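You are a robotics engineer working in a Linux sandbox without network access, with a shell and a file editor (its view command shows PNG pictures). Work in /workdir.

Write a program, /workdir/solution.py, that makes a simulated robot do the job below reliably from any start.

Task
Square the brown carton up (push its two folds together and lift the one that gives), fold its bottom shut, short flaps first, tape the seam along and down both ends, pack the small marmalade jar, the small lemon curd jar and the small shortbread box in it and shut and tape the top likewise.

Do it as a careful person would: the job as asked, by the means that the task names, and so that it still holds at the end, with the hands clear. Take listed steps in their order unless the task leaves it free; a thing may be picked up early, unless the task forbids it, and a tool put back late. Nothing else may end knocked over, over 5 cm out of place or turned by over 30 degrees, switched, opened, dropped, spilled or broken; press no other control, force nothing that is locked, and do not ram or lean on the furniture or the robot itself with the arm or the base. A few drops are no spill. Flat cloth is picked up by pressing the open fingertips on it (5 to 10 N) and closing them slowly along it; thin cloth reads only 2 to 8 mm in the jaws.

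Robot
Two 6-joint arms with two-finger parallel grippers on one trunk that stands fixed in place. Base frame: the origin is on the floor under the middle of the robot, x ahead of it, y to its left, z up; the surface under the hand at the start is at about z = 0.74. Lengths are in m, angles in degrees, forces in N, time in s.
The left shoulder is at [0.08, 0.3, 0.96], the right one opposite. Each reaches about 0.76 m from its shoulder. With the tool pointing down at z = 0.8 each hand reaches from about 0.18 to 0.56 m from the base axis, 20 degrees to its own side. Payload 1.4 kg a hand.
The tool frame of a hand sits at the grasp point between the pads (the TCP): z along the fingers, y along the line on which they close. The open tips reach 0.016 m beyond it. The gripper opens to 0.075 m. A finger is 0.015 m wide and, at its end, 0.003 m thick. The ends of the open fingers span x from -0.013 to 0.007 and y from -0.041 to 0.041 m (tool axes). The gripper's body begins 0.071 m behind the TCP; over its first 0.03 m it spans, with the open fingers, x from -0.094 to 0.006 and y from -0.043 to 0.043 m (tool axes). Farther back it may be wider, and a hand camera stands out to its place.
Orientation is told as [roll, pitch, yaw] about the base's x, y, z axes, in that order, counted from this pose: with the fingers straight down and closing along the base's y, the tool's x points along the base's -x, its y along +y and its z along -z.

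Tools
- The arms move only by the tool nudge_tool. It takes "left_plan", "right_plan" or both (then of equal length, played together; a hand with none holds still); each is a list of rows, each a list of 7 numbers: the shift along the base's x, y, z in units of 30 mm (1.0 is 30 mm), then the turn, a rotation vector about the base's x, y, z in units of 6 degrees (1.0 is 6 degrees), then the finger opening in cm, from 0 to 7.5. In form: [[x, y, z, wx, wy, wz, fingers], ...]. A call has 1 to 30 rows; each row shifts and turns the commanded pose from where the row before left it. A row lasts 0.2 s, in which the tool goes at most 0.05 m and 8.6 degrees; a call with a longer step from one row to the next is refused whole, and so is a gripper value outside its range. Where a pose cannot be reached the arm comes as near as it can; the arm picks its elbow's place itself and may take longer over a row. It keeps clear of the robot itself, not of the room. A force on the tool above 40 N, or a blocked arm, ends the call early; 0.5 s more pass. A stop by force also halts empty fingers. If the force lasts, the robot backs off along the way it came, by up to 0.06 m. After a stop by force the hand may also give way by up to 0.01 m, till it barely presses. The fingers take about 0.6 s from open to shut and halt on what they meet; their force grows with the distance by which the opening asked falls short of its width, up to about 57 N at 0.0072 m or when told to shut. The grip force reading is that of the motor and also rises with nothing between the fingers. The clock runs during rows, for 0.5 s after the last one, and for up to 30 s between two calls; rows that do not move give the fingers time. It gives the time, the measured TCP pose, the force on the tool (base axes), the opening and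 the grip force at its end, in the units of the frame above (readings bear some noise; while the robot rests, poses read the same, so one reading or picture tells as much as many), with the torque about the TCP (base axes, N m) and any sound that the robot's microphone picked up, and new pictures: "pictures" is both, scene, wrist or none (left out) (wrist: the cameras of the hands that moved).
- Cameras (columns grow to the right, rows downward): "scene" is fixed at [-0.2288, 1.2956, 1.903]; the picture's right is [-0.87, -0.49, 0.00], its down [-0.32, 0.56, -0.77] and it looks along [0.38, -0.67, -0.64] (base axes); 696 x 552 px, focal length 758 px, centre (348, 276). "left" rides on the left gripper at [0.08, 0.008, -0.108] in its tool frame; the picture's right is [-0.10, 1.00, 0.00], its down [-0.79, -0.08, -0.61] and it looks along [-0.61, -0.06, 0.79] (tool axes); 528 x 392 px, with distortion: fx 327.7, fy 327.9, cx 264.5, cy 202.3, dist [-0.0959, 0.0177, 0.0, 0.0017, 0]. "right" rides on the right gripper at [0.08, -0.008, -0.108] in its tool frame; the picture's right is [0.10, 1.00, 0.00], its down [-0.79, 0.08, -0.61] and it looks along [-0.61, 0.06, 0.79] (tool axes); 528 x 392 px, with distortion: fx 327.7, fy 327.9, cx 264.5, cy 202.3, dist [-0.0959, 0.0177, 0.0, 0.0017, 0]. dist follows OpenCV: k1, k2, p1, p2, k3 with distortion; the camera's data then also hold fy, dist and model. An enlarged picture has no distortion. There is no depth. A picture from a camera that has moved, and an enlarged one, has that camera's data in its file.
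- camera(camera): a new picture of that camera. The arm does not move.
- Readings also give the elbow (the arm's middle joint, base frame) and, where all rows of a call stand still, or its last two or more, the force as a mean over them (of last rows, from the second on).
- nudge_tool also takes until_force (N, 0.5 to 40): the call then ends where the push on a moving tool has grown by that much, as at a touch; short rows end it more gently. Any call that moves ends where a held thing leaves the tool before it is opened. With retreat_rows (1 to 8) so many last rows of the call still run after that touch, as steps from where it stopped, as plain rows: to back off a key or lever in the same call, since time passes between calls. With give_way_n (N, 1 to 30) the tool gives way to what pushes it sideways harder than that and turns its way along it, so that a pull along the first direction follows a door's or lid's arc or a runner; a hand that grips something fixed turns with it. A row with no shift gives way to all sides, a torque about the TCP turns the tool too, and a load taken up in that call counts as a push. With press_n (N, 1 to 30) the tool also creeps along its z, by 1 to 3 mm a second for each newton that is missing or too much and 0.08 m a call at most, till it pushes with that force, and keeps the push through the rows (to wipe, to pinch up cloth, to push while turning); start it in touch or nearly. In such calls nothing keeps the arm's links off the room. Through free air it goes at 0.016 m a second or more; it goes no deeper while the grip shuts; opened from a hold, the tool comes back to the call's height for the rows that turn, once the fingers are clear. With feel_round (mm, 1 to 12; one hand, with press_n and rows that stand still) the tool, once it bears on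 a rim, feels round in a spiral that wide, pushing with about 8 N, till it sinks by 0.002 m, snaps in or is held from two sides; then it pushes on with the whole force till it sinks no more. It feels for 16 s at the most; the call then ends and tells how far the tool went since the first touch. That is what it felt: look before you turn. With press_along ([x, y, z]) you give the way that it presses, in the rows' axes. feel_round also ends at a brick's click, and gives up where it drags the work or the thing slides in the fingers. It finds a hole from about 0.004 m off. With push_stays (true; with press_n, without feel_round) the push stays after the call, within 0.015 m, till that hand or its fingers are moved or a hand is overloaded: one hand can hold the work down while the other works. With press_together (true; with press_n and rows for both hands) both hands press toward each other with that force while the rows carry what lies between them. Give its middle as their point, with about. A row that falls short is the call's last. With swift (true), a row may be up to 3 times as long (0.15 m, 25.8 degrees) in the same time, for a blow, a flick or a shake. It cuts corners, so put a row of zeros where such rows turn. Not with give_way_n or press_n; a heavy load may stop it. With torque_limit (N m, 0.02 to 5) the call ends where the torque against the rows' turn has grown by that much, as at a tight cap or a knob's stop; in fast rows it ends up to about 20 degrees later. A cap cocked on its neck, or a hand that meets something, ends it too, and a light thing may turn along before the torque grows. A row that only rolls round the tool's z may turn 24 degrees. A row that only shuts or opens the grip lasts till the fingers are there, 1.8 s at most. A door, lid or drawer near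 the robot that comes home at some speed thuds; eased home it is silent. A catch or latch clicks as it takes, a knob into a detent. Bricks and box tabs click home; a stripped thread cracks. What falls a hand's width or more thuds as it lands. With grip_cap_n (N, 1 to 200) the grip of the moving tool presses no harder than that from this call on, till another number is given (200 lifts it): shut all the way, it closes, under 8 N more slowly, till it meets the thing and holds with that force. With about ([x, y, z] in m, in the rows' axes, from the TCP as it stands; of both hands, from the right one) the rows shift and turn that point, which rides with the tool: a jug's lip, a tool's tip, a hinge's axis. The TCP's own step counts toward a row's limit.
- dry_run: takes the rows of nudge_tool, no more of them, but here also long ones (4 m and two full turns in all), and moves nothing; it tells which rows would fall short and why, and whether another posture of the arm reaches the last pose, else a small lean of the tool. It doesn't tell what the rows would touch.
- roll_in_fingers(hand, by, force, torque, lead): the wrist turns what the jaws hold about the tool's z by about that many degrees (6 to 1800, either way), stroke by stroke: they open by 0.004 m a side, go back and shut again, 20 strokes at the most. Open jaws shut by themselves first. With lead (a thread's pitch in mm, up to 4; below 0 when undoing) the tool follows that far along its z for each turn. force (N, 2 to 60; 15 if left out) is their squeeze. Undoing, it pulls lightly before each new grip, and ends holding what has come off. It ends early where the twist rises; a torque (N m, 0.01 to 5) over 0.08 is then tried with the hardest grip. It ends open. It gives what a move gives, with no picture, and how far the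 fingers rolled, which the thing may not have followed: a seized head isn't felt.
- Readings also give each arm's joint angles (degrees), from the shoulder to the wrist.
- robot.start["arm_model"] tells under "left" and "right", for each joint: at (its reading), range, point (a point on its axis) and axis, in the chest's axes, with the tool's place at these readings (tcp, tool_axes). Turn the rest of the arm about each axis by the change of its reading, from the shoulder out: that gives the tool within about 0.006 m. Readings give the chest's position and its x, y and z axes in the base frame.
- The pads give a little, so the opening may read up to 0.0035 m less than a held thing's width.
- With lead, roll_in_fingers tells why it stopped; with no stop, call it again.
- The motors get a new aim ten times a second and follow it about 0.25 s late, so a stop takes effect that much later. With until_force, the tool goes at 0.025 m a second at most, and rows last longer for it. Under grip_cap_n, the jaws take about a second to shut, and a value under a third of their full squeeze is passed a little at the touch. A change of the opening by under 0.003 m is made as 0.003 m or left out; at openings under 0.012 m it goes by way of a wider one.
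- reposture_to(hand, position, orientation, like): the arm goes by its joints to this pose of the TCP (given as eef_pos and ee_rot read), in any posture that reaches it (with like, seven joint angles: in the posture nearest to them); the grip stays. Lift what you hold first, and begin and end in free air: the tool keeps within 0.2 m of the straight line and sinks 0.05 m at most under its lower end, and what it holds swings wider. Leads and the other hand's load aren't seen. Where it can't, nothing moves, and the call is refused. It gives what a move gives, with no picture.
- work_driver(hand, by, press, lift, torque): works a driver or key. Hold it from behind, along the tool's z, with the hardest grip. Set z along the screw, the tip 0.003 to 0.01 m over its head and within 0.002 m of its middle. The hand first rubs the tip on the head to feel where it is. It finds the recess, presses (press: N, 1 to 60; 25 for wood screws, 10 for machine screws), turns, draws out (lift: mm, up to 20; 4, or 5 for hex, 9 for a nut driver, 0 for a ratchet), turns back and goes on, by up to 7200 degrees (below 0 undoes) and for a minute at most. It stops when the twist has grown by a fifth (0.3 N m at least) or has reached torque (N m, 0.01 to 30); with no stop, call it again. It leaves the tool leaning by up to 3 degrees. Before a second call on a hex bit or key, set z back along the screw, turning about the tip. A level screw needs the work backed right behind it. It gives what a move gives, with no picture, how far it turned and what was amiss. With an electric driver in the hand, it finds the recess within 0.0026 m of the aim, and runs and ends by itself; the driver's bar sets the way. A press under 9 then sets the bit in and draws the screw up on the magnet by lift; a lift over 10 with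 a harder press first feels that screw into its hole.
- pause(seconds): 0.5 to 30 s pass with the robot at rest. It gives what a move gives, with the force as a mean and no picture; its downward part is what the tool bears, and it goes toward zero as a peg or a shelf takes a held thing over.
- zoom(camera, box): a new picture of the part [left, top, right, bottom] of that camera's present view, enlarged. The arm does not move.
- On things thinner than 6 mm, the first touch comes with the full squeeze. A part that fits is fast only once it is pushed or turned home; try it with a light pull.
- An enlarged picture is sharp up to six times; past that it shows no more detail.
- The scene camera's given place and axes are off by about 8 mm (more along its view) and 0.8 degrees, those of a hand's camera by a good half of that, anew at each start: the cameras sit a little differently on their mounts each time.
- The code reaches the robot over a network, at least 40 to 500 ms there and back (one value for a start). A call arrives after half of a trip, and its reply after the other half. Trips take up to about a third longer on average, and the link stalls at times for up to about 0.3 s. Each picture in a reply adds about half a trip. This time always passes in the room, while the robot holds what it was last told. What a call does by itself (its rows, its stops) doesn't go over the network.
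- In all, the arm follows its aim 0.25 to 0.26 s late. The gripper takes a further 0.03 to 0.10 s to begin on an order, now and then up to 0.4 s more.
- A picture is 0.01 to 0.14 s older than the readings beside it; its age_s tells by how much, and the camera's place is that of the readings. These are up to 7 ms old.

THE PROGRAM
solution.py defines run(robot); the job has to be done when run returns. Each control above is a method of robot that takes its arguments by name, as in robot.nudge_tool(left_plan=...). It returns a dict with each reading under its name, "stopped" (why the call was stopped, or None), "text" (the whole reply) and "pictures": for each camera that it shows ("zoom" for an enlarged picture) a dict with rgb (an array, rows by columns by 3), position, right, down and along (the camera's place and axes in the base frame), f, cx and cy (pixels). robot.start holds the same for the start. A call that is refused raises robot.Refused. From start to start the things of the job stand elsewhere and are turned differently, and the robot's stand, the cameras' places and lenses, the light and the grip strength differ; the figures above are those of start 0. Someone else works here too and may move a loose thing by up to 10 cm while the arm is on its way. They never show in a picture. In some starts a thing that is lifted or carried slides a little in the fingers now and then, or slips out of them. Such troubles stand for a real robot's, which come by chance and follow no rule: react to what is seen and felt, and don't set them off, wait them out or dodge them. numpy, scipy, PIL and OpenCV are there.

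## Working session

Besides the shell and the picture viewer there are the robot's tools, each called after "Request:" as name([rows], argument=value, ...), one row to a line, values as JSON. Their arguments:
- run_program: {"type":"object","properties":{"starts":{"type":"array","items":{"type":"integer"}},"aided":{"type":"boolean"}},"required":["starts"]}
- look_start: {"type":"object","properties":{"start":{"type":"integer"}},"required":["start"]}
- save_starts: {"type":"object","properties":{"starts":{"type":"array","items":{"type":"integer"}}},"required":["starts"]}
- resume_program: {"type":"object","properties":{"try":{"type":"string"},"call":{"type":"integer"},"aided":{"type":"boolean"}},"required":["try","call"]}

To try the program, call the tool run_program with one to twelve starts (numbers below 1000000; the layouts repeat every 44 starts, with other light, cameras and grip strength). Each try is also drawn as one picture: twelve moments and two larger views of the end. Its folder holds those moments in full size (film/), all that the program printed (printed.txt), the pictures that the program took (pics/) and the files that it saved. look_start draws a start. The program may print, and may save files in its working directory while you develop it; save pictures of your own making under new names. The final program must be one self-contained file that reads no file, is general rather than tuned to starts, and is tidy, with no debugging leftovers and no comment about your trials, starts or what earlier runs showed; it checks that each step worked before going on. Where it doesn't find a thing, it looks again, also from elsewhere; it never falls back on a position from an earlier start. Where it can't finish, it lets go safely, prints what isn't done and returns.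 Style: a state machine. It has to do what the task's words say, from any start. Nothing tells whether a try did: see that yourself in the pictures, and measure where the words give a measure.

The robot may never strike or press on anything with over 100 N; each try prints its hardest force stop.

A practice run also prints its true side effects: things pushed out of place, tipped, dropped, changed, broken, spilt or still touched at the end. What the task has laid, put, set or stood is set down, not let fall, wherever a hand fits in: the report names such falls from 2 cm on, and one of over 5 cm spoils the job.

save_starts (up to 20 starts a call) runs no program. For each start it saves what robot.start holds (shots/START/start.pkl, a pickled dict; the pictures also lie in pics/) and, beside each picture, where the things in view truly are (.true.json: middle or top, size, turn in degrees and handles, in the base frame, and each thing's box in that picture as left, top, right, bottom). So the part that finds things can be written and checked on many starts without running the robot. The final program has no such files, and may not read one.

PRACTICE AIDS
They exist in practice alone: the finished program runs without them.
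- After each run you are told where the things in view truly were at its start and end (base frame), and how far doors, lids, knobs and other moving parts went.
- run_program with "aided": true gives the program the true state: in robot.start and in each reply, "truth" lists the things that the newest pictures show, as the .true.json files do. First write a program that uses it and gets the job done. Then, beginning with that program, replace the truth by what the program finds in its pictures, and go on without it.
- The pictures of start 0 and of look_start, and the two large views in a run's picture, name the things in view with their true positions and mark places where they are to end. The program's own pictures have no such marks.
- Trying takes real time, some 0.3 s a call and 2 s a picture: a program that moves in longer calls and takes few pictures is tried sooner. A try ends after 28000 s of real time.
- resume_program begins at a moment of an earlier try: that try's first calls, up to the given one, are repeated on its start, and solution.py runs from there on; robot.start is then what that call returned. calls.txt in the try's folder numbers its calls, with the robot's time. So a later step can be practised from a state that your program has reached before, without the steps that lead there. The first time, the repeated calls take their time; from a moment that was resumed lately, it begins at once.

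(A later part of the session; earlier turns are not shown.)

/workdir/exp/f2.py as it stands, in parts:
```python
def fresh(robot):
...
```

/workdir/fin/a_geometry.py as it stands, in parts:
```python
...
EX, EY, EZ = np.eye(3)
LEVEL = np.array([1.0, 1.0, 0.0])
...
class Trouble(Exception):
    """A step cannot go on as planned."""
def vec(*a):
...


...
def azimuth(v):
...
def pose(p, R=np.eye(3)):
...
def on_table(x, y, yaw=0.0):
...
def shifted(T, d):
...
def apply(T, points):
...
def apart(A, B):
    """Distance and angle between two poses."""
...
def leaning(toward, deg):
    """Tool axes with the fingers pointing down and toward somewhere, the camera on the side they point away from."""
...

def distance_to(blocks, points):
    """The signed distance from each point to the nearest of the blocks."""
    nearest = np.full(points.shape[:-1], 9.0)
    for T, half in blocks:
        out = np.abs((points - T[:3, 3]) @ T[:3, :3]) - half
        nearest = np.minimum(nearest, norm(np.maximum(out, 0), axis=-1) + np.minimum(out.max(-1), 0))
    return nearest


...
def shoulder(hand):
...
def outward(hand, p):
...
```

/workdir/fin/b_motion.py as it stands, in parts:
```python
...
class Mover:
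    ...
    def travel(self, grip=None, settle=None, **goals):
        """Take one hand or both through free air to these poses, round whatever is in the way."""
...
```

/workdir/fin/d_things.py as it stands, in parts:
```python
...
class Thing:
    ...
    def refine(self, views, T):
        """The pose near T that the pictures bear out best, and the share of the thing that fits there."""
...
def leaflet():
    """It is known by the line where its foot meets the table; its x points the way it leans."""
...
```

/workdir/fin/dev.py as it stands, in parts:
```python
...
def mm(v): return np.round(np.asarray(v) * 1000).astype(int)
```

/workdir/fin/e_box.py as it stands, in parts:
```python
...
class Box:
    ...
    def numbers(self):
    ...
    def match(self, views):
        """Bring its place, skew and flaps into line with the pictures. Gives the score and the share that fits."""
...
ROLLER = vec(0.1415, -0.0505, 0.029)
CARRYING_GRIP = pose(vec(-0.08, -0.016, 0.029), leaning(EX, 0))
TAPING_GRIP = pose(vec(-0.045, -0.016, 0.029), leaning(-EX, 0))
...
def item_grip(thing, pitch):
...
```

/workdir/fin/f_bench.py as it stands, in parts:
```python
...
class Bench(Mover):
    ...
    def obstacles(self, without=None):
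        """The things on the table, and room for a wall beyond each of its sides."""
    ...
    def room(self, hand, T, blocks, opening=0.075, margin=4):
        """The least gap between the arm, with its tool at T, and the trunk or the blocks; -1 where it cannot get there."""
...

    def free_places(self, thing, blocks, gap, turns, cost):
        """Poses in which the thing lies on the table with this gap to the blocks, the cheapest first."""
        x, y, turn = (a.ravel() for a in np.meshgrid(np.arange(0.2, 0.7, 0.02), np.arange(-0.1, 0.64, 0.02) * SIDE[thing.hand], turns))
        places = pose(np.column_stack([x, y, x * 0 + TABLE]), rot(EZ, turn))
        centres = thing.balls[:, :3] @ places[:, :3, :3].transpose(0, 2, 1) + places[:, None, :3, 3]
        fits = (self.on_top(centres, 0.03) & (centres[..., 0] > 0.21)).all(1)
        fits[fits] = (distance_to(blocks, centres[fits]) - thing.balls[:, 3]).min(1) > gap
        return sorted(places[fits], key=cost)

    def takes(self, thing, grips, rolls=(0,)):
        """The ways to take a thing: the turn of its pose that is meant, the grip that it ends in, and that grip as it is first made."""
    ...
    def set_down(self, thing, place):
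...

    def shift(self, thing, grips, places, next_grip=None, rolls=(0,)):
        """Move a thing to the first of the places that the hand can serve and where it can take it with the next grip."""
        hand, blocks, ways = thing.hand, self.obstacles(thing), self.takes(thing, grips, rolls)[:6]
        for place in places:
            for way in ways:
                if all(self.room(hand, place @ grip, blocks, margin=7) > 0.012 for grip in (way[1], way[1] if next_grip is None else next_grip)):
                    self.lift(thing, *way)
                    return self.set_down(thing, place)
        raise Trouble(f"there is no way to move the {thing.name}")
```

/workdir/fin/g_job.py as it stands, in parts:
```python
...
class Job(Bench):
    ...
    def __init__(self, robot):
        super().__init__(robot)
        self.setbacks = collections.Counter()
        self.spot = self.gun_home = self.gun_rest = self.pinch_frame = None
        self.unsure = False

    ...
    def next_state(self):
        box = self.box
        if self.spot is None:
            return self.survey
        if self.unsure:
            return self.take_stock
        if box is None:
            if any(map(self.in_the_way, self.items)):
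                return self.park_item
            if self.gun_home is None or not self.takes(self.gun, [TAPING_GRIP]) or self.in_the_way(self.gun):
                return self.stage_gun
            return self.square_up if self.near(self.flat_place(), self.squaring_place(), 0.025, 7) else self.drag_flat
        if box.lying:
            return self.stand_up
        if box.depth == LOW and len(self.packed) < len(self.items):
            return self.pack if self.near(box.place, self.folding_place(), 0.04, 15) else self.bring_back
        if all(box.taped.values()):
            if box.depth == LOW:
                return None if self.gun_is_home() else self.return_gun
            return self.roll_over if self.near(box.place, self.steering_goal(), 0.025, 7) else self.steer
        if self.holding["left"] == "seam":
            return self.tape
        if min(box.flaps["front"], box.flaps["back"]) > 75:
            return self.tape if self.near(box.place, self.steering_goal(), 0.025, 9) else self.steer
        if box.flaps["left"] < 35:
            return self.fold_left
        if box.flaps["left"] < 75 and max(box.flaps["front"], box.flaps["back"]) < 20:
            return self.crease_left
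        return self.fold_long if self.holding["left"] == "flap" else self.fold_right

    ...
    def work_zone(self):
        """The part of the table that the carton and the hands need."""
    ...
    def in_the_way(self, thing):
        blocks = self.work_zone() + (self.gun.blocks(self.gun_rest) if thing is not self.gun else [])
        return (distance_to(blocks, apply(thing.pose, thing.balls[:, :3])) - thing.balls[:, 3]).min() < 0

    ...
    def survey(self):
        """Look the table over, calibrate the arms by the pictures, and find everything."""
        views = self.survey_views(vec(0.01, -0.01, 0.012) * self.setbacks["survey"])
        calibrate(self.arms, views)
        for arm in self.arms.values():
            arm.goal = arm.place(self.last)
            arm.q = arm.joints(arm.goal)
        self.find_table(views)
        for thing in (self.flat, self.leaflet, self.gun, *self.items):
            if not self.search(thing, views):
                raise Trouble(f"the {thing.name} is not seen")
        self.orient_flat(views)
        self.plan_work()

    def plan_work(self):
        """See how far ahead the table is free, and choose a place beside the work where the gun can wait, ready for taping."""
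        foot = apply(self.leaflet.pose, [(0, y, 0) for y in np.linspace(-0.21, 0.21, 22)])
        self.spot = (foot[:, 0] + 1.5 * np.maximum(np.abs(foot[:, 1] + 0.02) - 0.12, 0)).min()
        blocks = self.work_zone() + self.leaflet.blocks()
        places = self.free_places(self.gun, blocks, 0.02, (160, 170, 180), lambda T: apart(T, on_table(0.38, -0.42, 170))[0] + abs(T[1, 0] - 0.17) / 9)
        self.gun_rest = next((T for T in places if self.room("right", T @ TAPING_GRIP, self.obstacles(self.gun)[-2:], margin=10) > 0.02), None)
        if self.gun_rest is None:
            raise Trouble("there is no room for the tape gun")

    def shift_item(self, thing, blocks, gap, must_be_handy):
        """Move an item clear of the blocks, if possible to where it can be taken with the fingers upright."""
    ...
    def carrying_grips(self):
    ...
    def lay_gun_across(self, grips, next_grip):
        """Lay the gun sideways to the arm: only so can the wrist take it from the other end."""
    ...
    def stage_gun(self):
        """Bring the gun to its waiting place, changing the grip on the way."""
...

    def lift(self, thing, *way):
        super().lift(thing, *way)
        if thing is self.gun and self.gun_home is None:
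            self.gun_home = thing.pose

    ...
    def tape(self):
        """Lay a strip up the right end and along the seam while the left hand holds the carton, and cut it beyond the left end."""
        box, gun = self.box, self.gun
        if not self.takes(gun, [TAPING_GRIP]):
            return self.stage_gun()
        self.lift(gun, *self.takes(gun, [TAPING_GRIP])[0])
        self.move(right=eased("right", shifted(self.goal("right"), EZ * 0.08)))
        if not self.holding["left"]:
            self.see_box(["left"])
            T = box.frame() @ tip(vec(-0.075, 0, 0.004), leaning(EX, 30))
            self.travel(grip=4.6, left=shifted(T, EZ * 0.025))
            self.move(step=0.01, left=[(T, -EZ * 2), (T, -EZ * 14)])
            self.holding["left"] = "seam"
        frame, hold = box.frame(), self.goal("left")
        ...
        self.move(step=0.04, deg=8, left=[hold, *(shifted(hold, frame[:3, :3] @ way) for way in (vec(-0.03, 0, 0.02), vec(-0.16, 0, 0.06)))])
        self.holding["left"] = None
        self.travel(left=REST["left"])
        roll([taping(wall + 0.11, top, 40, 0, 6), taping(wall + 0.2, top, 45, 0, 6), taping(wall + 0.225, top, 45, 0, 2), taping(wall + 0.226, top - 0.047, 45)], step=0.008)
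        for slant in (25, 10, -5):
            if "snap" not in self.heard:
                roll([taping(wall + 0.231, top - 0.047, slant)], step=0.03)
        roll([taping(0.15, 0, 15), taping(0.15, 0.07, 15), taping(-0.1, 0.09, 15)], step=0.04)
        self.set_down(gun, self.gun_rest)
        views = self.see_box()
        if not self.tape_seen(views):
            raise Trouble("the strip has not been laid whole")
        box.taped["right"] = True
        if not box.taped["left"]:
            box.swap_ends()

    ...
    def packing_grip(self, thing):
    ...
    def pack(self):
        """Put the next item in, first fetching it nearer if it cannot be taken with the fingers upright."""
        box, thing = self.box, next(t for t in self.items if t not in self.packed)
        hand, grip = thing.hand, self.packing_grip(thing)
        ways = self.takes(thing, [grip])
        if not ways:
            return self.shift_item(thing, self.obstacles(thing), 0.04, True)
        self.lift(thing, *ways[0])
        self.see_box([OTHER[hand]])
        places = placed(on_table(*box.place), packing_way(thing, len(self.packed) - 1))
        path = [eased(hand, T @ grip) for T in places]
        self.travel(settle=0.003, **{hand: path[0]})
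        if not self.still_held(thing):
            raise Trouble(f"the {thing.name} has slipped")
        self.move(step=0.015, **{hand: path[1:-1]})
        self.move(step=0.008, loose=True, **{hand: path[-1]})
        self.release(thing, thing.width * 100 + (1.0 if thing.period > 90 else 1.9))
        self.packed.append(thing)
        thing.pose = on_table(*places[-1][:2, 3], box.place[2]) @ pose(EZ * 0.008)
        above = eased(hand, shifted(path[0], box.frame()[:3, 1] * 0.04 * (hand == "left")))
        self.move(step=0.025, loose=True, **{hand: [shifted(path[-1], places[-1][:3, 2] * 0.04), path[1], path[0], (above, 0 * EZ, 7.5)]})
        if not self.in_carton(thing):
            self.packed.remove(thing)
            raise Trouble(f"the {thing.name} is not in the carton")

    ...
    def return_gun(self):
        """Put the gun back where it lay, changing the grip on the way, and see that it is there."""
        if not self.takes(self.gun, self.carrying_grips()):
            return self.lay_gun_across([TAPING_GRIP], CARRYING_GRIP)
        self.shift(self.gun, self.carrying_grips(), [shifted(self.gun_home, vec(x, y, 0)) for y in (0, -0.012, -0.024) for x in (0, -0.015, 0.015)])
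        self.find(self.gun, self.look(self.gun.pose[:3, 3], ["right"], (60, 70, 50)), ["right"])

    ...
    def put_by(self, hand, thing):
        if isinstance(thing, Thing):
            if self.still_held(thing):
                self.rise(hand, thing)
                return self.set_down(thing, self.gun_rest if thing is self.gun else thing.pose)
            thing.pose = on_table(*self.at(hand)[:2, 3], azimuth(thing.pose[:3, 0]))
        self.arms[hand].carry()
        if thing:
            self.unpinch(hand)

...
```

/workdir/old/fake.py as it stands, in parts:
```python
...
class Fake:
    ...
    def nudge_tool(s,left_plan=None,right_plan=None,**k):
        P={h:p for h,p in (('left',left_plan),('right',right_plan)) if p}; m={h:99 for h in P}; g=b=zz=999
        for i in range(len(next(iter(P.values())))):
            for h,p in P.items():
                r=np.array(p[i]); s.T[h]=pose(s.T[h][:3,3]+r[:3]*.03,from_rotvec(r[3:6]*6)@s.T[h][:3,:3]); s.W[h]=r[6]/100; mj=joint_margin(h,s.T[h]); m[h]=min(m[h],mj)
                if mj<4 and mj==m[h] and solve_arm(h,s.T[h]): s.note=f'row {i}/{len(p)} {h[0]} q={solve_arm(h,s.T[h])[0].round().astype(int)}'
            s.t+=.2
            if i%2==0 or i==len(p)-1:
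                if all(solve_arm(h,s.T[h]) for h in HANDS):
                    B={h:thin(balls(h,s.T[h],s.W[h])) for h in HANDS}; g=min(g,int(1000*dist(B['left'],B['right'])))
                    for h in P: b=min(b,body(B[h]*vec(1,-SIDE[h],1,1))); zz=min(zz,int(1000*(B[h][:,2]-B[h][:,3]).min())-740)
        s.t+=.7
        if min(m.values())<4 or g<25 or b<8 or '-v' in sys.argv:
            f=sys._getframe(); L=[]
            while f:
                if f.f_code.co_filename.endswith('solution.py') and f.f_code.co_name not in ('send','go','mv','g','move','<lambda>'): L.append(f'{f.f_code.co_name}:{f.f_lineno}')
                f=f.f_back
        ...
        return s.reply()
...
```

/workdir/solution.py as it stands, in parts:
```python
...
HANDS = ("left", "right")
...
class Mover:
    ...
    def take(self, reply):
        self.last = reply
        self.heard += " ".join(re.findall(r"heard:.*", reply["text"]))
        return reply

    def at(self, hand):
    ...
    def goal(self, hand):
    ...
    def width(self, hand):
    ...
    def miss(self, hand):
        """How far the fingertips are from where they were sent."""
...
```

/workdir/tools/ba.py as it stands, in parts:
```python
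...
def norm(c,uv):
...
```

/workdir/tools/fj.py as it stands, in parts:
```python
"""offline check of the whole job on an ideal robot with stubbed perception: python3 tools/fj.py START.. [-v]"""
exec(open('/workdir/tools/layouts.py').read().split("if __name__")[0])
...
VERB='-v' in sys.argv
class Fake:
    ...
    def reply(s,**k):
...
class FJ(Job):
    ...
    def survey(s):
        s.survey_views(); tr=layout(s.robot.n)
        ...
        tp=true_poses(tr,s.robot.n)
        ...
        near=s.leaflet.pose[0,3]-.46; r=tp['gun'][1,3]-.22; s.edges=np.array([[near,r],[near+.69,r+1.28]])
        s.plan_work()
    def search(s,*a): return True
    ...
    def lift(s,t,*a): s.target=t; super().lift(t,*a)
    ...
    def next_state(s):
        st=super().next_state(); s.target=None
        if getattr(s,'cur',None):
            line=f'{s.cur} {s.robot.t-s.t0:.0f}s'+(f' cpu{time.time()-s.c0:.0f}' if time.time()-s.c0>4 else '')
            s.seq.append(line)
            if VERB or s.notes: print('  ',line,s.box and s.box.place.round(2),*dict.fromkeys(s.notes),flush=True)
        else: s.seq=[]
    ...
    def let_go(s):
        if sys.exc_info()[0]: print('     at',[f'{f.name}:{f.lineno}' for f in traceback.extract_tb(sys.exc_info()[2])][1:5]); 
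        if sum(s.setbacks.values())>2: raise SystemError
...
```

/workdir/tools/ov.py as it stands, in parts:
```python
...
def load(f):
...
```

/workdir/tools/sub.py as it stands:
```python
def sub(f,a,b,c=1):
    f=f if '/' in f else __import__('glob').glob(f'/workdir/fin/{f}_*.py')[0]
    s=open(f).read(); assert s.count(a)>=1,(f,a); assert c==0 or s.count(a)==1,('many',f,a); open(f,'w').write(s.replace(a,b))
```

```bash
cd /workdir; python3 - <<'E'
exec(open('/workdir/tools/sub.py').read())
s=open('fin/f_bench.py').read()
i=s.index('    def shift(self, thing')
s=s[:i]+'''    def plan_shift(self, thing, grips, places, next_grip=None, rolls=(0,)):
        """A way to take a thing, with the first of the places that the hand can serve and where it can take it with the next grip."""
        hand, blocks, ways = thing.hand, self.obstacles(thing), self.takes(thing, grips, rolls)[:6]
        for place, way in itertools.product(places() if ways else (), ways):
            if all(self.room(hand, place @ grip, blocks, margin=7) > 0.012 for grip in (way[1], way[1] if next_grip is None else next_grip)):
                return thing, way, place

    def shift(self, plans):
        """Carry out the first of the plans that came to something."""
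        for thing, way, place in filter(None, plans):
            self.lift(thing, *way)
            return self.set_down(thing, place)
        raise Trouble("there is no room to move what has to be moved")
'''
open('fin/f_bench.py','w').write(s)
s=open('fin/g_job.py').read()
i=s.index('    def plan_work(self)'); j=s.index('    def lift(self, thing, *way)')
s=s[:i].replace('        self.plan_work()\n','        self.spot = self.free_reach()\n')+'''    def free_reach(self):
        """How far ahead the middle of the table is free."""
        foot = apply(self.leaflet.pose, [(0, y, 0) for y in np.linspace(-0.21, 0.21, 22)])
        return (foot[:, 0] + 1.5 * np.maximum(np.abs(foot[:, 1] + 0.02) - 0.12, 0)).min()

    def plan_item(self, thing, blocks, must_be_handy=False):
        """Move an item well clear of the blocks and the other things, if possible to where it can be taken with the fingers upright."""
        def cost(T):
            reach = norm((T[:3, 3] - shoulder(thing.hand)) * LEVEL)
            return apart(T, thing.pose)[0] + 5 * max(0, reach - 0.45) + 0.05 * (T[:3, 0] @ outward(thing.hand, T[:3, 3]))

        def places():
            return self.free_places(thing, blocks + grown(self.obstacles(thing)[:-2], 0.025), range(0, 360, 30), cost)

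        grips, rolls = [item_grip(thing, pitch) for pitch in range(0, 51, 10)], (0, 12, -12, 24, -24) if thing.period > 90 else (0,)
        return self.plan_shift(thing, grips, places, self.packing_grip(thing) if must_be_handy else None, rolls)

    def plan_gun(self, grips, next_grip, blocks):
        """Move the gun clear of the blocks to where it can be taken with the next grip, and as near as can be to the hand's own side."""
        def cost(T):
            return apart(T, on_table(0.36, -0.42))[0] + abs(T[1, 0]) / 20 + (0.1 * abs(T[:3, 0] @ outward("right", T[:3, 3])) if regrip else 0)

        def places():
            return self.free_places(self.gun, blocks + grown(self.obstacles(self.gun)[:-2], 0.015), range(0, 360, 10), cost)

        regrip = next_grip is not grips[0]
        return self.plan_shift(self.gun, grips, places, next_grip)

    def gun_is_ready(self):
        return self.gun_home is not None and not self.in_the_way(self.gun) and self.takes(self.gun, [TAPING_GRIP])

    def make_room(self):
        """Move one thing out of the work's way. The gun changes its grip as it goes: for that it has to lie sideways to the arm."""
        def plans():
            if not self.gun_is_ready():
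                yield self.plan_gun([TAPING_GRIP], TAPING_GRIP, zone)
                yield self.plan_gun(CARRYING_GRIPS, TAPING_GRIP, zone)
                yield not self.takes(self.gun, [TAPING_GRIP]) and self.plan_gun(CARRYING_GRIPS, TAPING_GRIP, [])
            for thing in sorted(filter(self.in_the_way, self.items), key=lambda t: t.pose[0, 3]):
                yield self.plan_item(thing, zone)
            for blocks in (zone, []):
                yield self.plan_item(self.items[0], blocks + grown(self.items[0].blocks() + self.gun.blocks(), 0.04))

        zone = self.work_zone()
        self.shift(plans())

'''+s[j:]
open('fin/g_job.py','w').write(s)
sub('g','''            if any(map(self.in_the_way, self.items)):
                return self.park_item
            if self.gun_home is None or not self.takes(self.gun, [TAPING_GRIP]) or self.in_the_way(self.gun):
                return self.stage_gun
''','''            if any(map(self.in_the_way, self.items)) or not self.gun_is_ready():
                return self.make_room
''')
sub('g','''        blocks = self.work_zone() + (self.gun.blocks(self.gun_rest) if thing is not self.gun else [])
        return (distance_to(blocks, apply''','''        return (distance_to(self.work_zone(), apply''')
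sub('g','self.spot = self.gun_home = self.gun_rest = self.pinch_frame = None','self.spot = self.gun_home = self.pinch_frame = None')
sub('g','            return self.stage_gun()\n','            return self.make_room()\n')
sub('g','self.set_down(gun, self.gun_rest)','self.set_down(gun, gun.pose)')
sub('g','self.set_down(thing, self.gun_rest if thing is self.gun else thing.pose)','self.set_down(thing, thing.pose)')
sub('g','return self.shift_item(thing, self.obstacles(thing), 0.04, True)','return self.shift([self.plan_item(thing, [], True)])')
sub('g','''        if not self.takes(self.gun, self.carrying_grips()):
            return self.lay_gun_across([TAPING_GRIP], CARRYING_GRIP)
        self.shift(self.gun, self.carrying_grips(), [shifted(self.gun_home, vec(x, y, 0)) for y in (0, -0.012, -0.024) for x in (0, -0.015, 0.015)])
''','''        homes = [shifted(self.gun_home, vec(x, y, 0)) for y in (0, -0.012, 0.012, -0.024) for x in (0, -0.015, 0.015)]
        self.shift([self.plan_shift(self.gun, CARRYING_GRIPS, homes.copy) or self.plan_gun([TAPING_GRIP], CARRYING_GRIPS[0], [])])
''')
sub('e','CARRYING_GRIP = pose(vec(-0.08, -0.016, 0.029), leaning(EX, 0))','CARRYING_GRIPS = [pose(vec(-0.08, -0.016, 0.029), leaning(EX, pitch)) for pitch in (0, 12, 24)]')
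sub('f','def free_places(self, thing, blocks, gap, turns, cost):\n        """Poses in which the thing lies on the table with this gap to the blocks, the cheapest first."""','def free_places(self, thing, blocks, turns, cost):\n        """Poses in which the thing lies on the table clear of the blocks, the cheapest first."""')
sub('f','.min(1) > gap','.min(1) > 0.01')
sub('a','def distance_to(','''def grown(blocks, margin):
    return [(T, half + margin) for T, half in blocks]


def distance_to(''')
sub('tools/fj.py','s.plan_work()','s.spot=s.free_reach()')
sub('tools/fj.py',"            if VERB or s.notes:","            if s.cur in('make_room','return_gun') and '-m' in sys.argv: print('   ',s.cur,[(t.name[:5],mm(t.pose[:2,3]).tolist(),round(azimuth(t.pose[:3,0]))) for t in (s.gun,*s.items) if t.pose is not s.was.get(t)])\n            s.was={t:t.pose for t in (s.gun,*s.items)}\n            if VERB or s.notes:")
sub('tools/fj.py',"        st=super().next_state(); s.target=None","        st=super().next_state(); s.target=None\n        if '-q' in sys.argv and st and st.__name__=='square_up': st=None")
E
python3 tools/fj.py 0 1 2 3 4 5 6 7 8 9 10 11 -m -q > /tmp/a.txt 2>&1 & python3 tools/fj.py 14 15 22 27 30 34 36 40 42 43 -m -q > /tmp/b.txt 2>&1; wait; cat /tmp/a.txt /tmp/b.txt | grep -v "^Not done" | cut -c1-230
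```

```text
== start 0
    make_room [('tape ', [360, -380], 40)]
make_room: there is no room to move what has to be moved
     at ['make_room:1393', 'shift:1226']
    make_room []
make_room: there is no room to move what has to be moved
     at ['make_room:1393', 'shift:1226']
    make_room []
make_room: there is no room to move what has to be moved
     at ['make_room:1393', 'shift:1226']
0 spot 0.63 t 57 calls 23 pics 21 cpu 3 
== start 1
    make_room [('tape ', [380, -460], 40)]
    make_room [('marma', [400, 360], 180)]
    make_room [('short', [280, -360], -150)]
    make_room [('lemon', [500, 360], 180)]
1 spot 0.67 t 117 calls 55 pics 28 cpu 4 
== start 2
    make_room [('tape ', [380, -400], 40)]
    make_room [('short', [240, -360], 120)]
2 spot 0.56 t 93 calls 37 pics 26 cpu 3 
== start 3
    make_room [('tape ', [360, -340], -100)]
    make_room [('tape ', [360, -420], 180)]
    make_room [('short', [480, -320], 180)]
3 spot 0.63 t 112 calls 47 pics 27 cpu 6 
== start 4
    make_room [('tape ', [360, -420], 60)]
    make_room [('short', [460, -480], -120)]
4 spot 0.67 t 95 calls 38 pics 26 cpu 3 
== start 5
    make_room [('tape ', [340, -420], 70)]
    make_room [('marma', [420, 360], 180)]
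5 spot 0.68 t 90 calls 38 pics 26 cpu 3 
== start 6
    make_room [('tape ', [360, -420], -120)]
    make_room [('marma', [260, 360], -150)]
    make_room [('short', [500, -360], 150)]
    make_room [('lemon', [480, 380], 180)]
6 spot 0.62 t 123 calls 56 pics 28 cpu 4 
== start 7
    make_room [('tape ', [360, -420], 70)]
    make_room [('marma', [320, 360], 180)]
    make_room [('short', [480, -460], 90)]
7 spot 0.63 t 109 calls 47 pics 27 cpu 4 
== start 8
    make_room [('tape ', [360, -420], 60)]
    make_room [('short', [500, -440], -150)]
    make_room [('lemon', [440, 360], 180)]
    make_room [('marma', [340, 360], 180)]
8 spot 0.66 t 121 calls 56 pics 28 cpu 4 
== start 9
    make_room [('tape ', [360, -420], 40)]
    make_room [('short', [460, -500], -150)]
    make_room [('marma', [460, 360], 180)]
9 spot 0.64 t 105 calls 47 pics 27 cpu 4 
== start 10
    make_room [('tape ', [360, -420], 70)]
    make_room [('short', [500, -420], -120)]
    make_room [('marma', [500, 360], 180)]
10 spot 0.7 t 108 calls 47 pics 27 cpu 4 
== start 11
    make_room [('tape ', [360, -420], -120)]
    make_room [('marma', [340, 360], 180)]
    make_room [('short', [500, -360], 150)]
    make_room [('lemon', [460, 360], 180)]
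11 spot 0.68 t 119 calls 55 pics 28 cpu 6 
== start 14
    make_room [('tape ', [360, -420], 60)]
    make_room [('marma', [260, 360], -150)]
    make_room [('lemon', [380, 360], 180)]
    make_room [('short', [500, -440], -150)]
14 spot 0.45 t 121 calls 56 pics 28 cpu 5 
== start 15
    make_room [('tape ', [360, -420], 60)]
    make_room [('lemon', [380, 360], 180)]
    make_room [('short', [240, -340], -120)]
15 spot 0.57 t 104 calls 47 pics 27 cpu 4 
== start 22
    make_room [('tape ', [360, -500], 180)]
    make_room [('lemon', [260, 360], -150)]
    make_room [('marma', [380, 360], 180)]
22 spot 0.46 t 112 calls 48 pics 27 cpu 3 
== start 27
    make_room [('tape ', [360, -440], -110)]
    make_room [('marma', [380, 360], 180)]
    make_room [('lemon', [500, 360], 180)]
27 spot 0.59 t 107 calls 47 pics 27 cpu 4 
== start 30
    make_room [('tape ', [360, -420], 70)]
    make_room [('marma', [280, 360], -150)]
    make_room [('lemon', [400, 360], 180)]
    make_room [('short', [240, -340], -120)]
30 spot 0.61 t 121 calls 56 pics 28 cpu 4 
== start 34
    make_room [('tape ', [380, -400], 40)]
make_room: the right hand finds no free way
     at ['make_room:1393', 'shift:1224', 'lift:79', 'lift:1396']
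    make_room []
    make_room [('short', [240, -360], 120)]
    make_room [('marma', [460, 400], 180)]
34 spot 0.52 t 115 calls 49 pics 27 cpu 4 
== start 36
    make_room [('tape ', [360, -420], 60)]
    make_room [('short', [240, -340], -120)]
    make_room [('marma', [300, 360], 180)]
    make_room [('lemon', [400, 360], 180)]
36 spot 0.43 t 121 calls 57 pics 28 cpu 3 
== start 40
    make_room [('tape ', [400, -340], -100)]
    make_room [('tape ', [360, -420], 180)]
    make_room [('short', [480, -320], 180)]
    make_room [('lemon', [440, 360], 180)]
40 spot 0.57 t 124 calls 56 pics 28 cpu 6 
== start 42
    make_room [('tape ', [360, -420], 70)]
    make_room [('short', [240, -340], -120)]
    make_room [('marma', [280, 360], -150)]
    make_room [('lemon', [420, 360], 180)]
42 spot 0.52 t 135 calls 62 pics 32 cpu 4 
== start 43
    make_room [('tape ', [380, -460], -130)]
    make_room [('marma', [280, 360], -150)]
    make_room [('short', [280, -360], 150)]
    make_room [('lemon', [440, 360], 180)]
43 spot 0.52 t 119 calls 54 pics 28 cpu 5 
```

```bash
cd /workdir; python3 - <<'E'
exec(open('/workdir/tools/sub.py').read())
sub('g','for pitch in range(0, 51, 10)], (0, 12','for pitch in range(-20, 51, 10)], (0, 12')
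sub('g','        self.spot = self.free_reach()\n','        self.travel(**REST)\n        self.spot = self.free_reach()\n')
sub('tools/fj.py','s.spot=s.free_reach()','s.travel(**REST); s.spot=s.free_reach()')
E
python3 tools/fj.py 0 34 12 13 16 17 18 19 20 21 23 24 25 -q > /tmp/a.txt 2>&1 & python3 tools/fj.py 26 28 29 31 32 33 35 37 38 39 41 -q > /tmp/b.txt 2>&1; wait; cat /tmp/a.txt /tmp/b.txt | grep -v "^Not done\|^==" | cut -c1-230
python3 - <<'E'
import pickle
t=pickle.load(open('/workdir/runs/069_start1/survey.pkl','rb'))['truth']
for k,v in t.items(): print(k,{a:b for a,b in v.items() if a not in('name','box')})
E
grep -n "truth" src/*.py exp/p2.py | head -20; head -5 runs/069_start1/calls.txt
```

```text
0 spot 0.63 t 95 calls 39 pics 26 cpu 5 
34 spot 0.52 t 111 calls 48 pics 27 cpu 5 
12 spot 0.58 t 95 calls 39 pics 26 cpu 5 
13 spot 0.7 t 111 calls 48 pics 27 cpu 6 
16 spot 0.63 t 119 calls 57 pics 28 cpu 5 
17 spot 0.65 t 91 calls 40 pics 23 cpu 6 
18 spot 0.66 t 94 calls 39 pics 26 cpu 4 
19 spot 0.57 t 109 calls 48 pics 27 cpu 4 
20 spot 0.6 t 123 calls 53 pics 31 cpu 4 
21 spot 0.67 t 113 calls 48 pics 27 cpu 6 
23 spot 0.62 t 109 calls 48 pics 27 cpu 5 
24 spot 0.62 t 121 calls 57 pics 28 cpu 5 
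25 spot 0.67 t 126 calls 57 pics 28 cpu 5 
26 spot 0.63 t 124 calls 57 pics 28 cpu 5 
28 spot 0.49 t 86 calls 40 pics 23 cpu 4 
29 spot 0.67 t 126 calls 53 pics 31 cpu 5 
31 spot 0.56 t 121 calls 56 pics 28 cpu 5 
32 spot 0.7 t 110 calls 48 pics 27 cpu 5 
33 spot 0.74 t 91 calls 38 pics 26 cpu 4 
35 spot 0.62 t 141 calls 64 pics 32 cpu 6 
37 spot 0.69 t 120 calls 57 pics 28 cpu 5 
38 spot 0.65 t 96 calls 39 pics 26 cpu 3 
39 spot 0.64 t 112 calls 48 pics 27 cpu 4 
41 spot 0.56 t 120 calls 56 pics 28 cpu 6 
small marmalade jar {'centre': [0.409, 0.287, 0.771], 'size': [0.052, 0.052, 0.062], 'yaw': -55.0, 'tilt': 0, 'foot_top_z': [0.74, 0.802]}
brown carton inside {'top': [0.362, -0.016, 0.813], 'size': [0.188, 0.128], 'yaw': -84.0}
small lemon curd jar {'centre': [0.566, 0.194, 0.771], 'size': [0.052, 0.052, 0.062], 'yaw': -45.0, 'tilt': 0, 'foot_top_z': [0.74, 0.802]}
small shortbread box {'centre': [0.426, -0.307, 0.76], 'size': [0.11, 0.05, 0.04], 'yaw': 155.0, 'tilt': 0, 'foot_top_z': [0.74, 0.78]}
brown carton front bottom flap {'centre': [0.32, -0.02, 0.742], 'handles': [[0.29, 0.009, 0.742]], 'moves': 'turns', 'axis': [-0.1, 0.99, 0.0], 'pivot': [0.356, -0.016, 0.742], 'now': 0.0, 'shut_open': [90.0, 0.0]}
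brown carton left bottom flap {'centre': [0.321, 0.01, 0.748], 'handles': [[0.296, -0.015, 0.749]], 'moves': 'turns', 'axis': [0.1, -0.99, 0.03], 'pivot': [0.357, 0.014, 0.748], 'now': 0.0, 'shut_open': [90.0, 0.0]}
brown carton back bottom flap {'centre': [0.335, -0.159, 0.751], 'handles': [[0.311, -0.194, 0.751]], 'moves': 'turns', 'axis': [0.1, -0.99, 0.0], 'pivot': [0.37, -0.156, 0.751], 'now': 0.0, 'shut_open': [90.0, 0.0]}
brown carton left wall {'centre': [0.398, 0.018, 0.748], 'moves': 'turns', 'axis': [-0.99, -0.1, 0.0], 'pivot': [0.405, -0.051, 0.749], 'now': 2.0, 'shut_open': [90.0, 0.0]}
brown carton back wall {'centre': [0.416, -0.151, 0.751], 'moves': 'turns', 'axis': [-0.99, -0.1, 0.0], 'pivot': [0.426, -0.25, 0.749], 'now': 178.0, 'shut_open': [90.0, 0.0]}
brown carton left top flap {'centre': [0.475, 0.026, 0.748], 'handles': [[0.502, 0.029, 0.748]], 'moves': 'turns', 'axis': [-0.1, 0.99, -0.03], 'pivot': [0.44, 0.023, 0.748], 'now': 0.0, 'shut_open': [90.0, 0.0]}
brown carton front top flap {'centre': [0.482, -0.003, 0.742], 'handles': [[0.509, 0.0, 0.742]], 'moves': 'turns', 'axis': [0.1, -0.99, 0.0], 'pivot': [0.447, -0.007, 0.742], 'now': 0.0, 'shut_open': [90.0, 0.0]}
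brown carton back top flap {'centre': [0.497, -0.142, 0.751], 'handles': [[0.524, -0.14, 0.751]], 'moves': 'turns', 'axis': [-0.1, 0.99, 0.0], 'pivot': [0.461, -0.146, 0.751], 'now': 0.0, 'shut_open': [90.0, 0.0]}
brown carton {'centre': [0.401, -0.012, 0.742], 'size': [0.2, 0.091, 0.004], 'yaw': -84.0, 'tilt': 0, 'foot_top_z': [0.74, 0.743]}
red tape gun {'centre': [0.443, -0.441, 0.769], 'size': [0.307, 0.125, 0.058], 'yaw': 3.0, 'tilt': 0, 'foot_top_z': [0.74, 0.798], 'handles': [[0.35, -0.462, 0.769]]}
carton leaflet {'centre': [0.771, 0.021, 0.873], 'size': [0.42, 0.193, 0.265], 'yaw': -91.0, 'tilt': 0, 'foot_top_z': [0.74, 1.005]}
brown carton right wall {'centre': [0.419, -0.181, 0.744], 'moves': 'turns', 'axis': [-0.99, -0.1, 0.0], 'pivot': [0.412, -0.111, 0.743], 'now': 2.0, 'shut_open': [90.0, 0.0]}
brown carton right bottom flap {'centre': [0.342, -0.189, 0.744], 'handles': [[0.312, -0.169, 0.743]], 'moves': 'turns', 'axis': [-0.1, 0.99, -0.03], 'pivot': [0.377, -0.185, 0.744], 'now': -0.0, 'shut_open': [90.0, 0.0]}
brown carton right top flap {'centre': [0.496, -0.173, 0.744], 'handles': [[0.523, -0.17, 0.744]], 'moves': 'turns', 'axis': [0.1, -0.99, 0.03], 'pivot': [0.46, -0.176, 0.744], 'now': -0.0, 'shut_open': [90.0, 0.0]}
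src/box.py:15:    T=d.truth; u=rot(EZ,T['carton']['yaw'])@EX; w=np.cross(EZ,u); M=(vec(*T['carton back wall']['centre'])+vec(*T['carton']['centre']))/2; M[2]=.74
src/dev.py:15:    truth = None
src/dev.py:17:        if self.truth is None: self.truth = {}
src/dev.py:19:        if "truth" in r:
src/dev.py:20:            self.seen = r["truth"] or []
src/dev.py:22:                self.truth[t["name"].replace("brown ", "").replace("small ", "")] = t
src/dev.py:37:        log("   truth:", " ".join(f"{ab(t['name'])[:2]}={t['now']:.0f}" for t in T if "now" in t),
src/dev.py:74:            self.robot.calls, self.truth, self.k, self.scene_cam = s["calls"], s["truth"], s["k"], s["scene"]
src/dev.py:79:        save("mark_" + name, dict(arms={h: dict(a.__dict__) for h, a in self.arms.items()}, calls=self.robot.calls, truth=self.truth, k=self.k,
src/two.py:82:    T=d.truth; c=vec(*T['carton']['centre']); u=heading(T['carton']['yaw']); w=np.cross(EZ,u)*(1 if c[2]>.82 else -1); M=c+.072*w; M[2]=.74
exp/p2.py:4:        T=d.truth; c=vec(*T['carton']['centre']); u=heading(T['carton']['yaw']); M=c-.072*np.cross(EZ,u); a=azimuth(u if u[1]<0 else -u)
exp/p2.py:40:    d.mv(left=[Z(150),Z(130),Z(105),up(Z(80),EZ*.01),up(Z(80),EZ*.06-u*.04)],step=.02,through=True); M,u,w=look('out'); d.mark('over'); assert not real or d.truth[f'carton right {name} flap']['now']>80
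exp/p2.py:56:    d.mv(left=[brace(H(44),q,7) for q in qs],right=qs,step=.012); look('front90'); assert not real or d.truth[f'carton front {name} flap']['now']>80
exp/p2.py:64:    assert not real or min(d.truth[f'carton {n} {name} flap']['now'] for n in ('front','back'))>80
exp/p2.py:74:    if real: g=d.truth['red tape gun']; G=pose(vec(*g['centre']),rot(EZ,g['yaw']))
1 2.5 s nudge_tool
2 2.6 s camera
3 2.8 s camera
4 6.3 s nudge_tool
5 6.5 s camera
```

```bash
cd /workdir; cat > fin/dev.py <<'E'

# ---- dev only
import json, pickle, faulthandler, time, glob, sys, traceback, copy, os
np.set_printoptions(precision=3, suppress=True, linewidth=200)
_t0 = time.time(); _log = open("log.txt", "w"); cv2.setNumThreads(1)
def log(*a):
    _log.write(" ".join(str(x) for x in a) + "\n"); _log.flush()
def save(name, obj): pickle.dump(obj, open(name + ".pkl", "wb"))
def mm(v): return np.round(np.asarray(v) * 1000).astype(int).tolist()
LIMIT, MAX_TROUBLE, UNTIL, RESUME, VERBOSE = 3600, 2, None, None, False
def _reg(cls): sys.modules.setdefault("sol", type(sys)("sol")); setattr(sys.modules["sol"], cls.__name__, cls); cls.__module__ = "sol"
for _c in (Arm, Thing, Box, View): _reg(_c)
class Counting:
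    def __init__(s, robot): s.r, s.calls, s.start, s.Refused = robot, 0, robot.start, robot.Refused
    def __getattr__(s, k):
        f = getattr(s.r, k)
        def g(*a, **kw):
            s.calls += 1
            return f(*a, **kw)
        return g
def _who():
    f = sys._getframe(2); out = []
    for _ in range(9):
        if f is None: break
        if f.f_code.co_name not in ("send", "move", "run", "<dictcomp>", "<listcomp>", "roll"): out.append(f"{f.f_code.co_name}:{f.f_lineno}")
        f = f.f_back
    return "<".join(out[:2])
class Stop(BaseException): pass
class Dev(Job):
    k = 0; cur = None; nview = 0
    def __init__(s, robot):
        s.truth = {}; s.shots = []; s.fresh = set(); super().__init__(robot)
    def take(s, reply):
        for t in reply.get("truth") or []:
            n = t["name"].replace("brown ", "").replace("small ", ""); s.truth[n] = t; s.fresh.add(n)
        return super().take(reply)
    def send(s, orders, *a, **k):
        s.fresh = set()
        try: super().send(orders, *a, **k)
        finally:
            r = s.last; heard = re.findall(r"heard:.*", r["text"])
            log(f"   c{s.robot.calls} t{r['clock']:.0f}", _who(), *[f"{h[0].upper()}{mm(s.miss(h))} a{apart(s.at(h), s.goal(h))[1]:.0f} f{np.round(r[h + '_ft_force']).astype(int).tolist()} w{s.width(h) * 1000:.0f}" for h in orders], *heard, r["stopped"] or "")
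    def view(s, hand):
        v = super().view(hand); v.n = s.robot.calls; s.shots.append((v.n, hand, v.pose, v.lens, v.q, np.packbits(v.free), v.arm.tint))
        return v
    def true_box(s):
        T = s.truth
        if "carton" not in T: return "no truth"
        c, b = vec(*T["carton"]["centre"]), vec(*T.get("carton back wall", T["carton"])["centre"]); m = (b + c) / 2
        end = "bottom" if s.box is None or s.box.depth == TALL else "top"
        fl = {n[0]: T[k]["now"] for n in ("left", "right", "front", "back") for k in [f"carton {n} {end} flap"] if k in T and k in s.fresh}
        return f"true M{mm(m)} yaw {T['carton']['yaw']} tilt {T['carton'].get('tilt')} wall {T.get('carton left wall', {}).get('now')} {fl}" + ("" if {"carton", "carton back wall"} <= s.fresh else " STALE")
    def see_box(s, hands=HANDS):
        b = s.box; e = b.numbers(); t = time.time(); match = Box.match; scores = []
        def m(bb, v): r = match(bb, v); scores.append(round(r[1], 2)); return r
        Box.match = m
        try: v = super().see_box(hands); s.box_views = [x.n for x in v]; return v
        finally:
            Box.match = match
            log(f"  BOX c{s.robot.calls} exp{mm(e[:2])}{e[2:].round().astype(int).tolist()} est{mm(b.place[:2])}{b.numbers()[2:].round().astype(int).tolist()} {'lying' if b.lying else ''} sc{scores} {time.time() - t:.0f}s |", s.true_box())
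            save(f"box_{s.robot.calls}", dict(exp=e, box=b, truth=s.truth))
    def find(s, thing, views, hands):
        was = thing.pose
        try: super().find(thing, views, hands)
        finally:
            t = s.truth.get({"tape gun": "red tape gun"}.get(thing.name, thing.name), {})
            log(f"  FIND c{s.robot.calls}", thing.name, mm(was[:2, 3]), "->", mm(thing.pose[:2, 3]), round(azimuth(thing.pose[:3, 0])), "share", round(thing.refine(views, thing.pose)[1], 2), "| true", mm(t.get("centre", [0])), t.get("yaw"), t.get("tilt"))
    def next_state(s):
        st = super().next_state(); name = st and st.__name__
        state = {k: v for k, v in s.__dict__.items() if k not in ("robot", "last", "shots")}
        save(f"st_{s.robot.calls}", state); save("shots", s.shots)
        log(f"== c{s.robot.calls} t{s.last['clock']:.0f} real{time.time() - _t0:.0f}", name)
        s.cur = name
        if UNTIL and UNTIL(s, name): raise Stop
        return st
    def let_go(s):
        if sys.exc_info()[0]:
            log("!! TROUBLE", s.cur, sys.exc_info()[1], [f"{f.name}:{f.lineno}" for f in traceback.extract_tb(sys.exc_info()[2])][1:5])
            if sum(s.setbacks.values()) - s.before >= MAX_TROUBLE: raise Stop
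        super().let_go()
def run(robot):
    faulthandler.dump_traceback_later(LIMIT, exit=True)
    J = Dev(Counting(robot))
    if RESUME:
        J.__dict__.update(pickle.load(open(f"/workdir/runs/{RESUME[0]}/st_{RESUME[1]}.pkl", "rb"))); J.robot.calls = RESUME[1]
    J.before = sum(J.setbacks.values())
    try: J.run()
    except Stop: print("stopped in", J.cur)
    except Exception: log(traceback.format_exc()); print(traceback.format_exc()[-600:])
    save("shots", J.shots); log("== end", round(time.time() - _t0))
E
cat > mk.sh <<'E'
#!/bin/bash
# mk.sh ['python lines appended']
cat fin/[a-g]_*.py fin/dev.py > solution.py; echo -e "$1" >> solution.py; python3 -m py_compile solution.py; grep -n "while " solution.py; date
E
cat > tools/lg.sh <<'E'
#!/bin/bash
# lg.sh RUN : state/box/find/trouble lines of each try
for d in /workdir/runs/$1*; do echo "#### $(basename $d)"; grep -v "^   c" $d/log.txt | cut -c1-${2:-220}; done
E
chmod +x tools/lg.sh; ./mk.sh
```

```text
864:    It is TALL while it stands on its unfolded top flaps and LOW once its bottom is shut. Lying, it has its back wall uppermost.
1628:        """Lay a strip up the right end and along the seam while the left hand holds the carton, and cut it beyond the left end."""
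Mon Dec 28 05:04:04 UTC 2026
```

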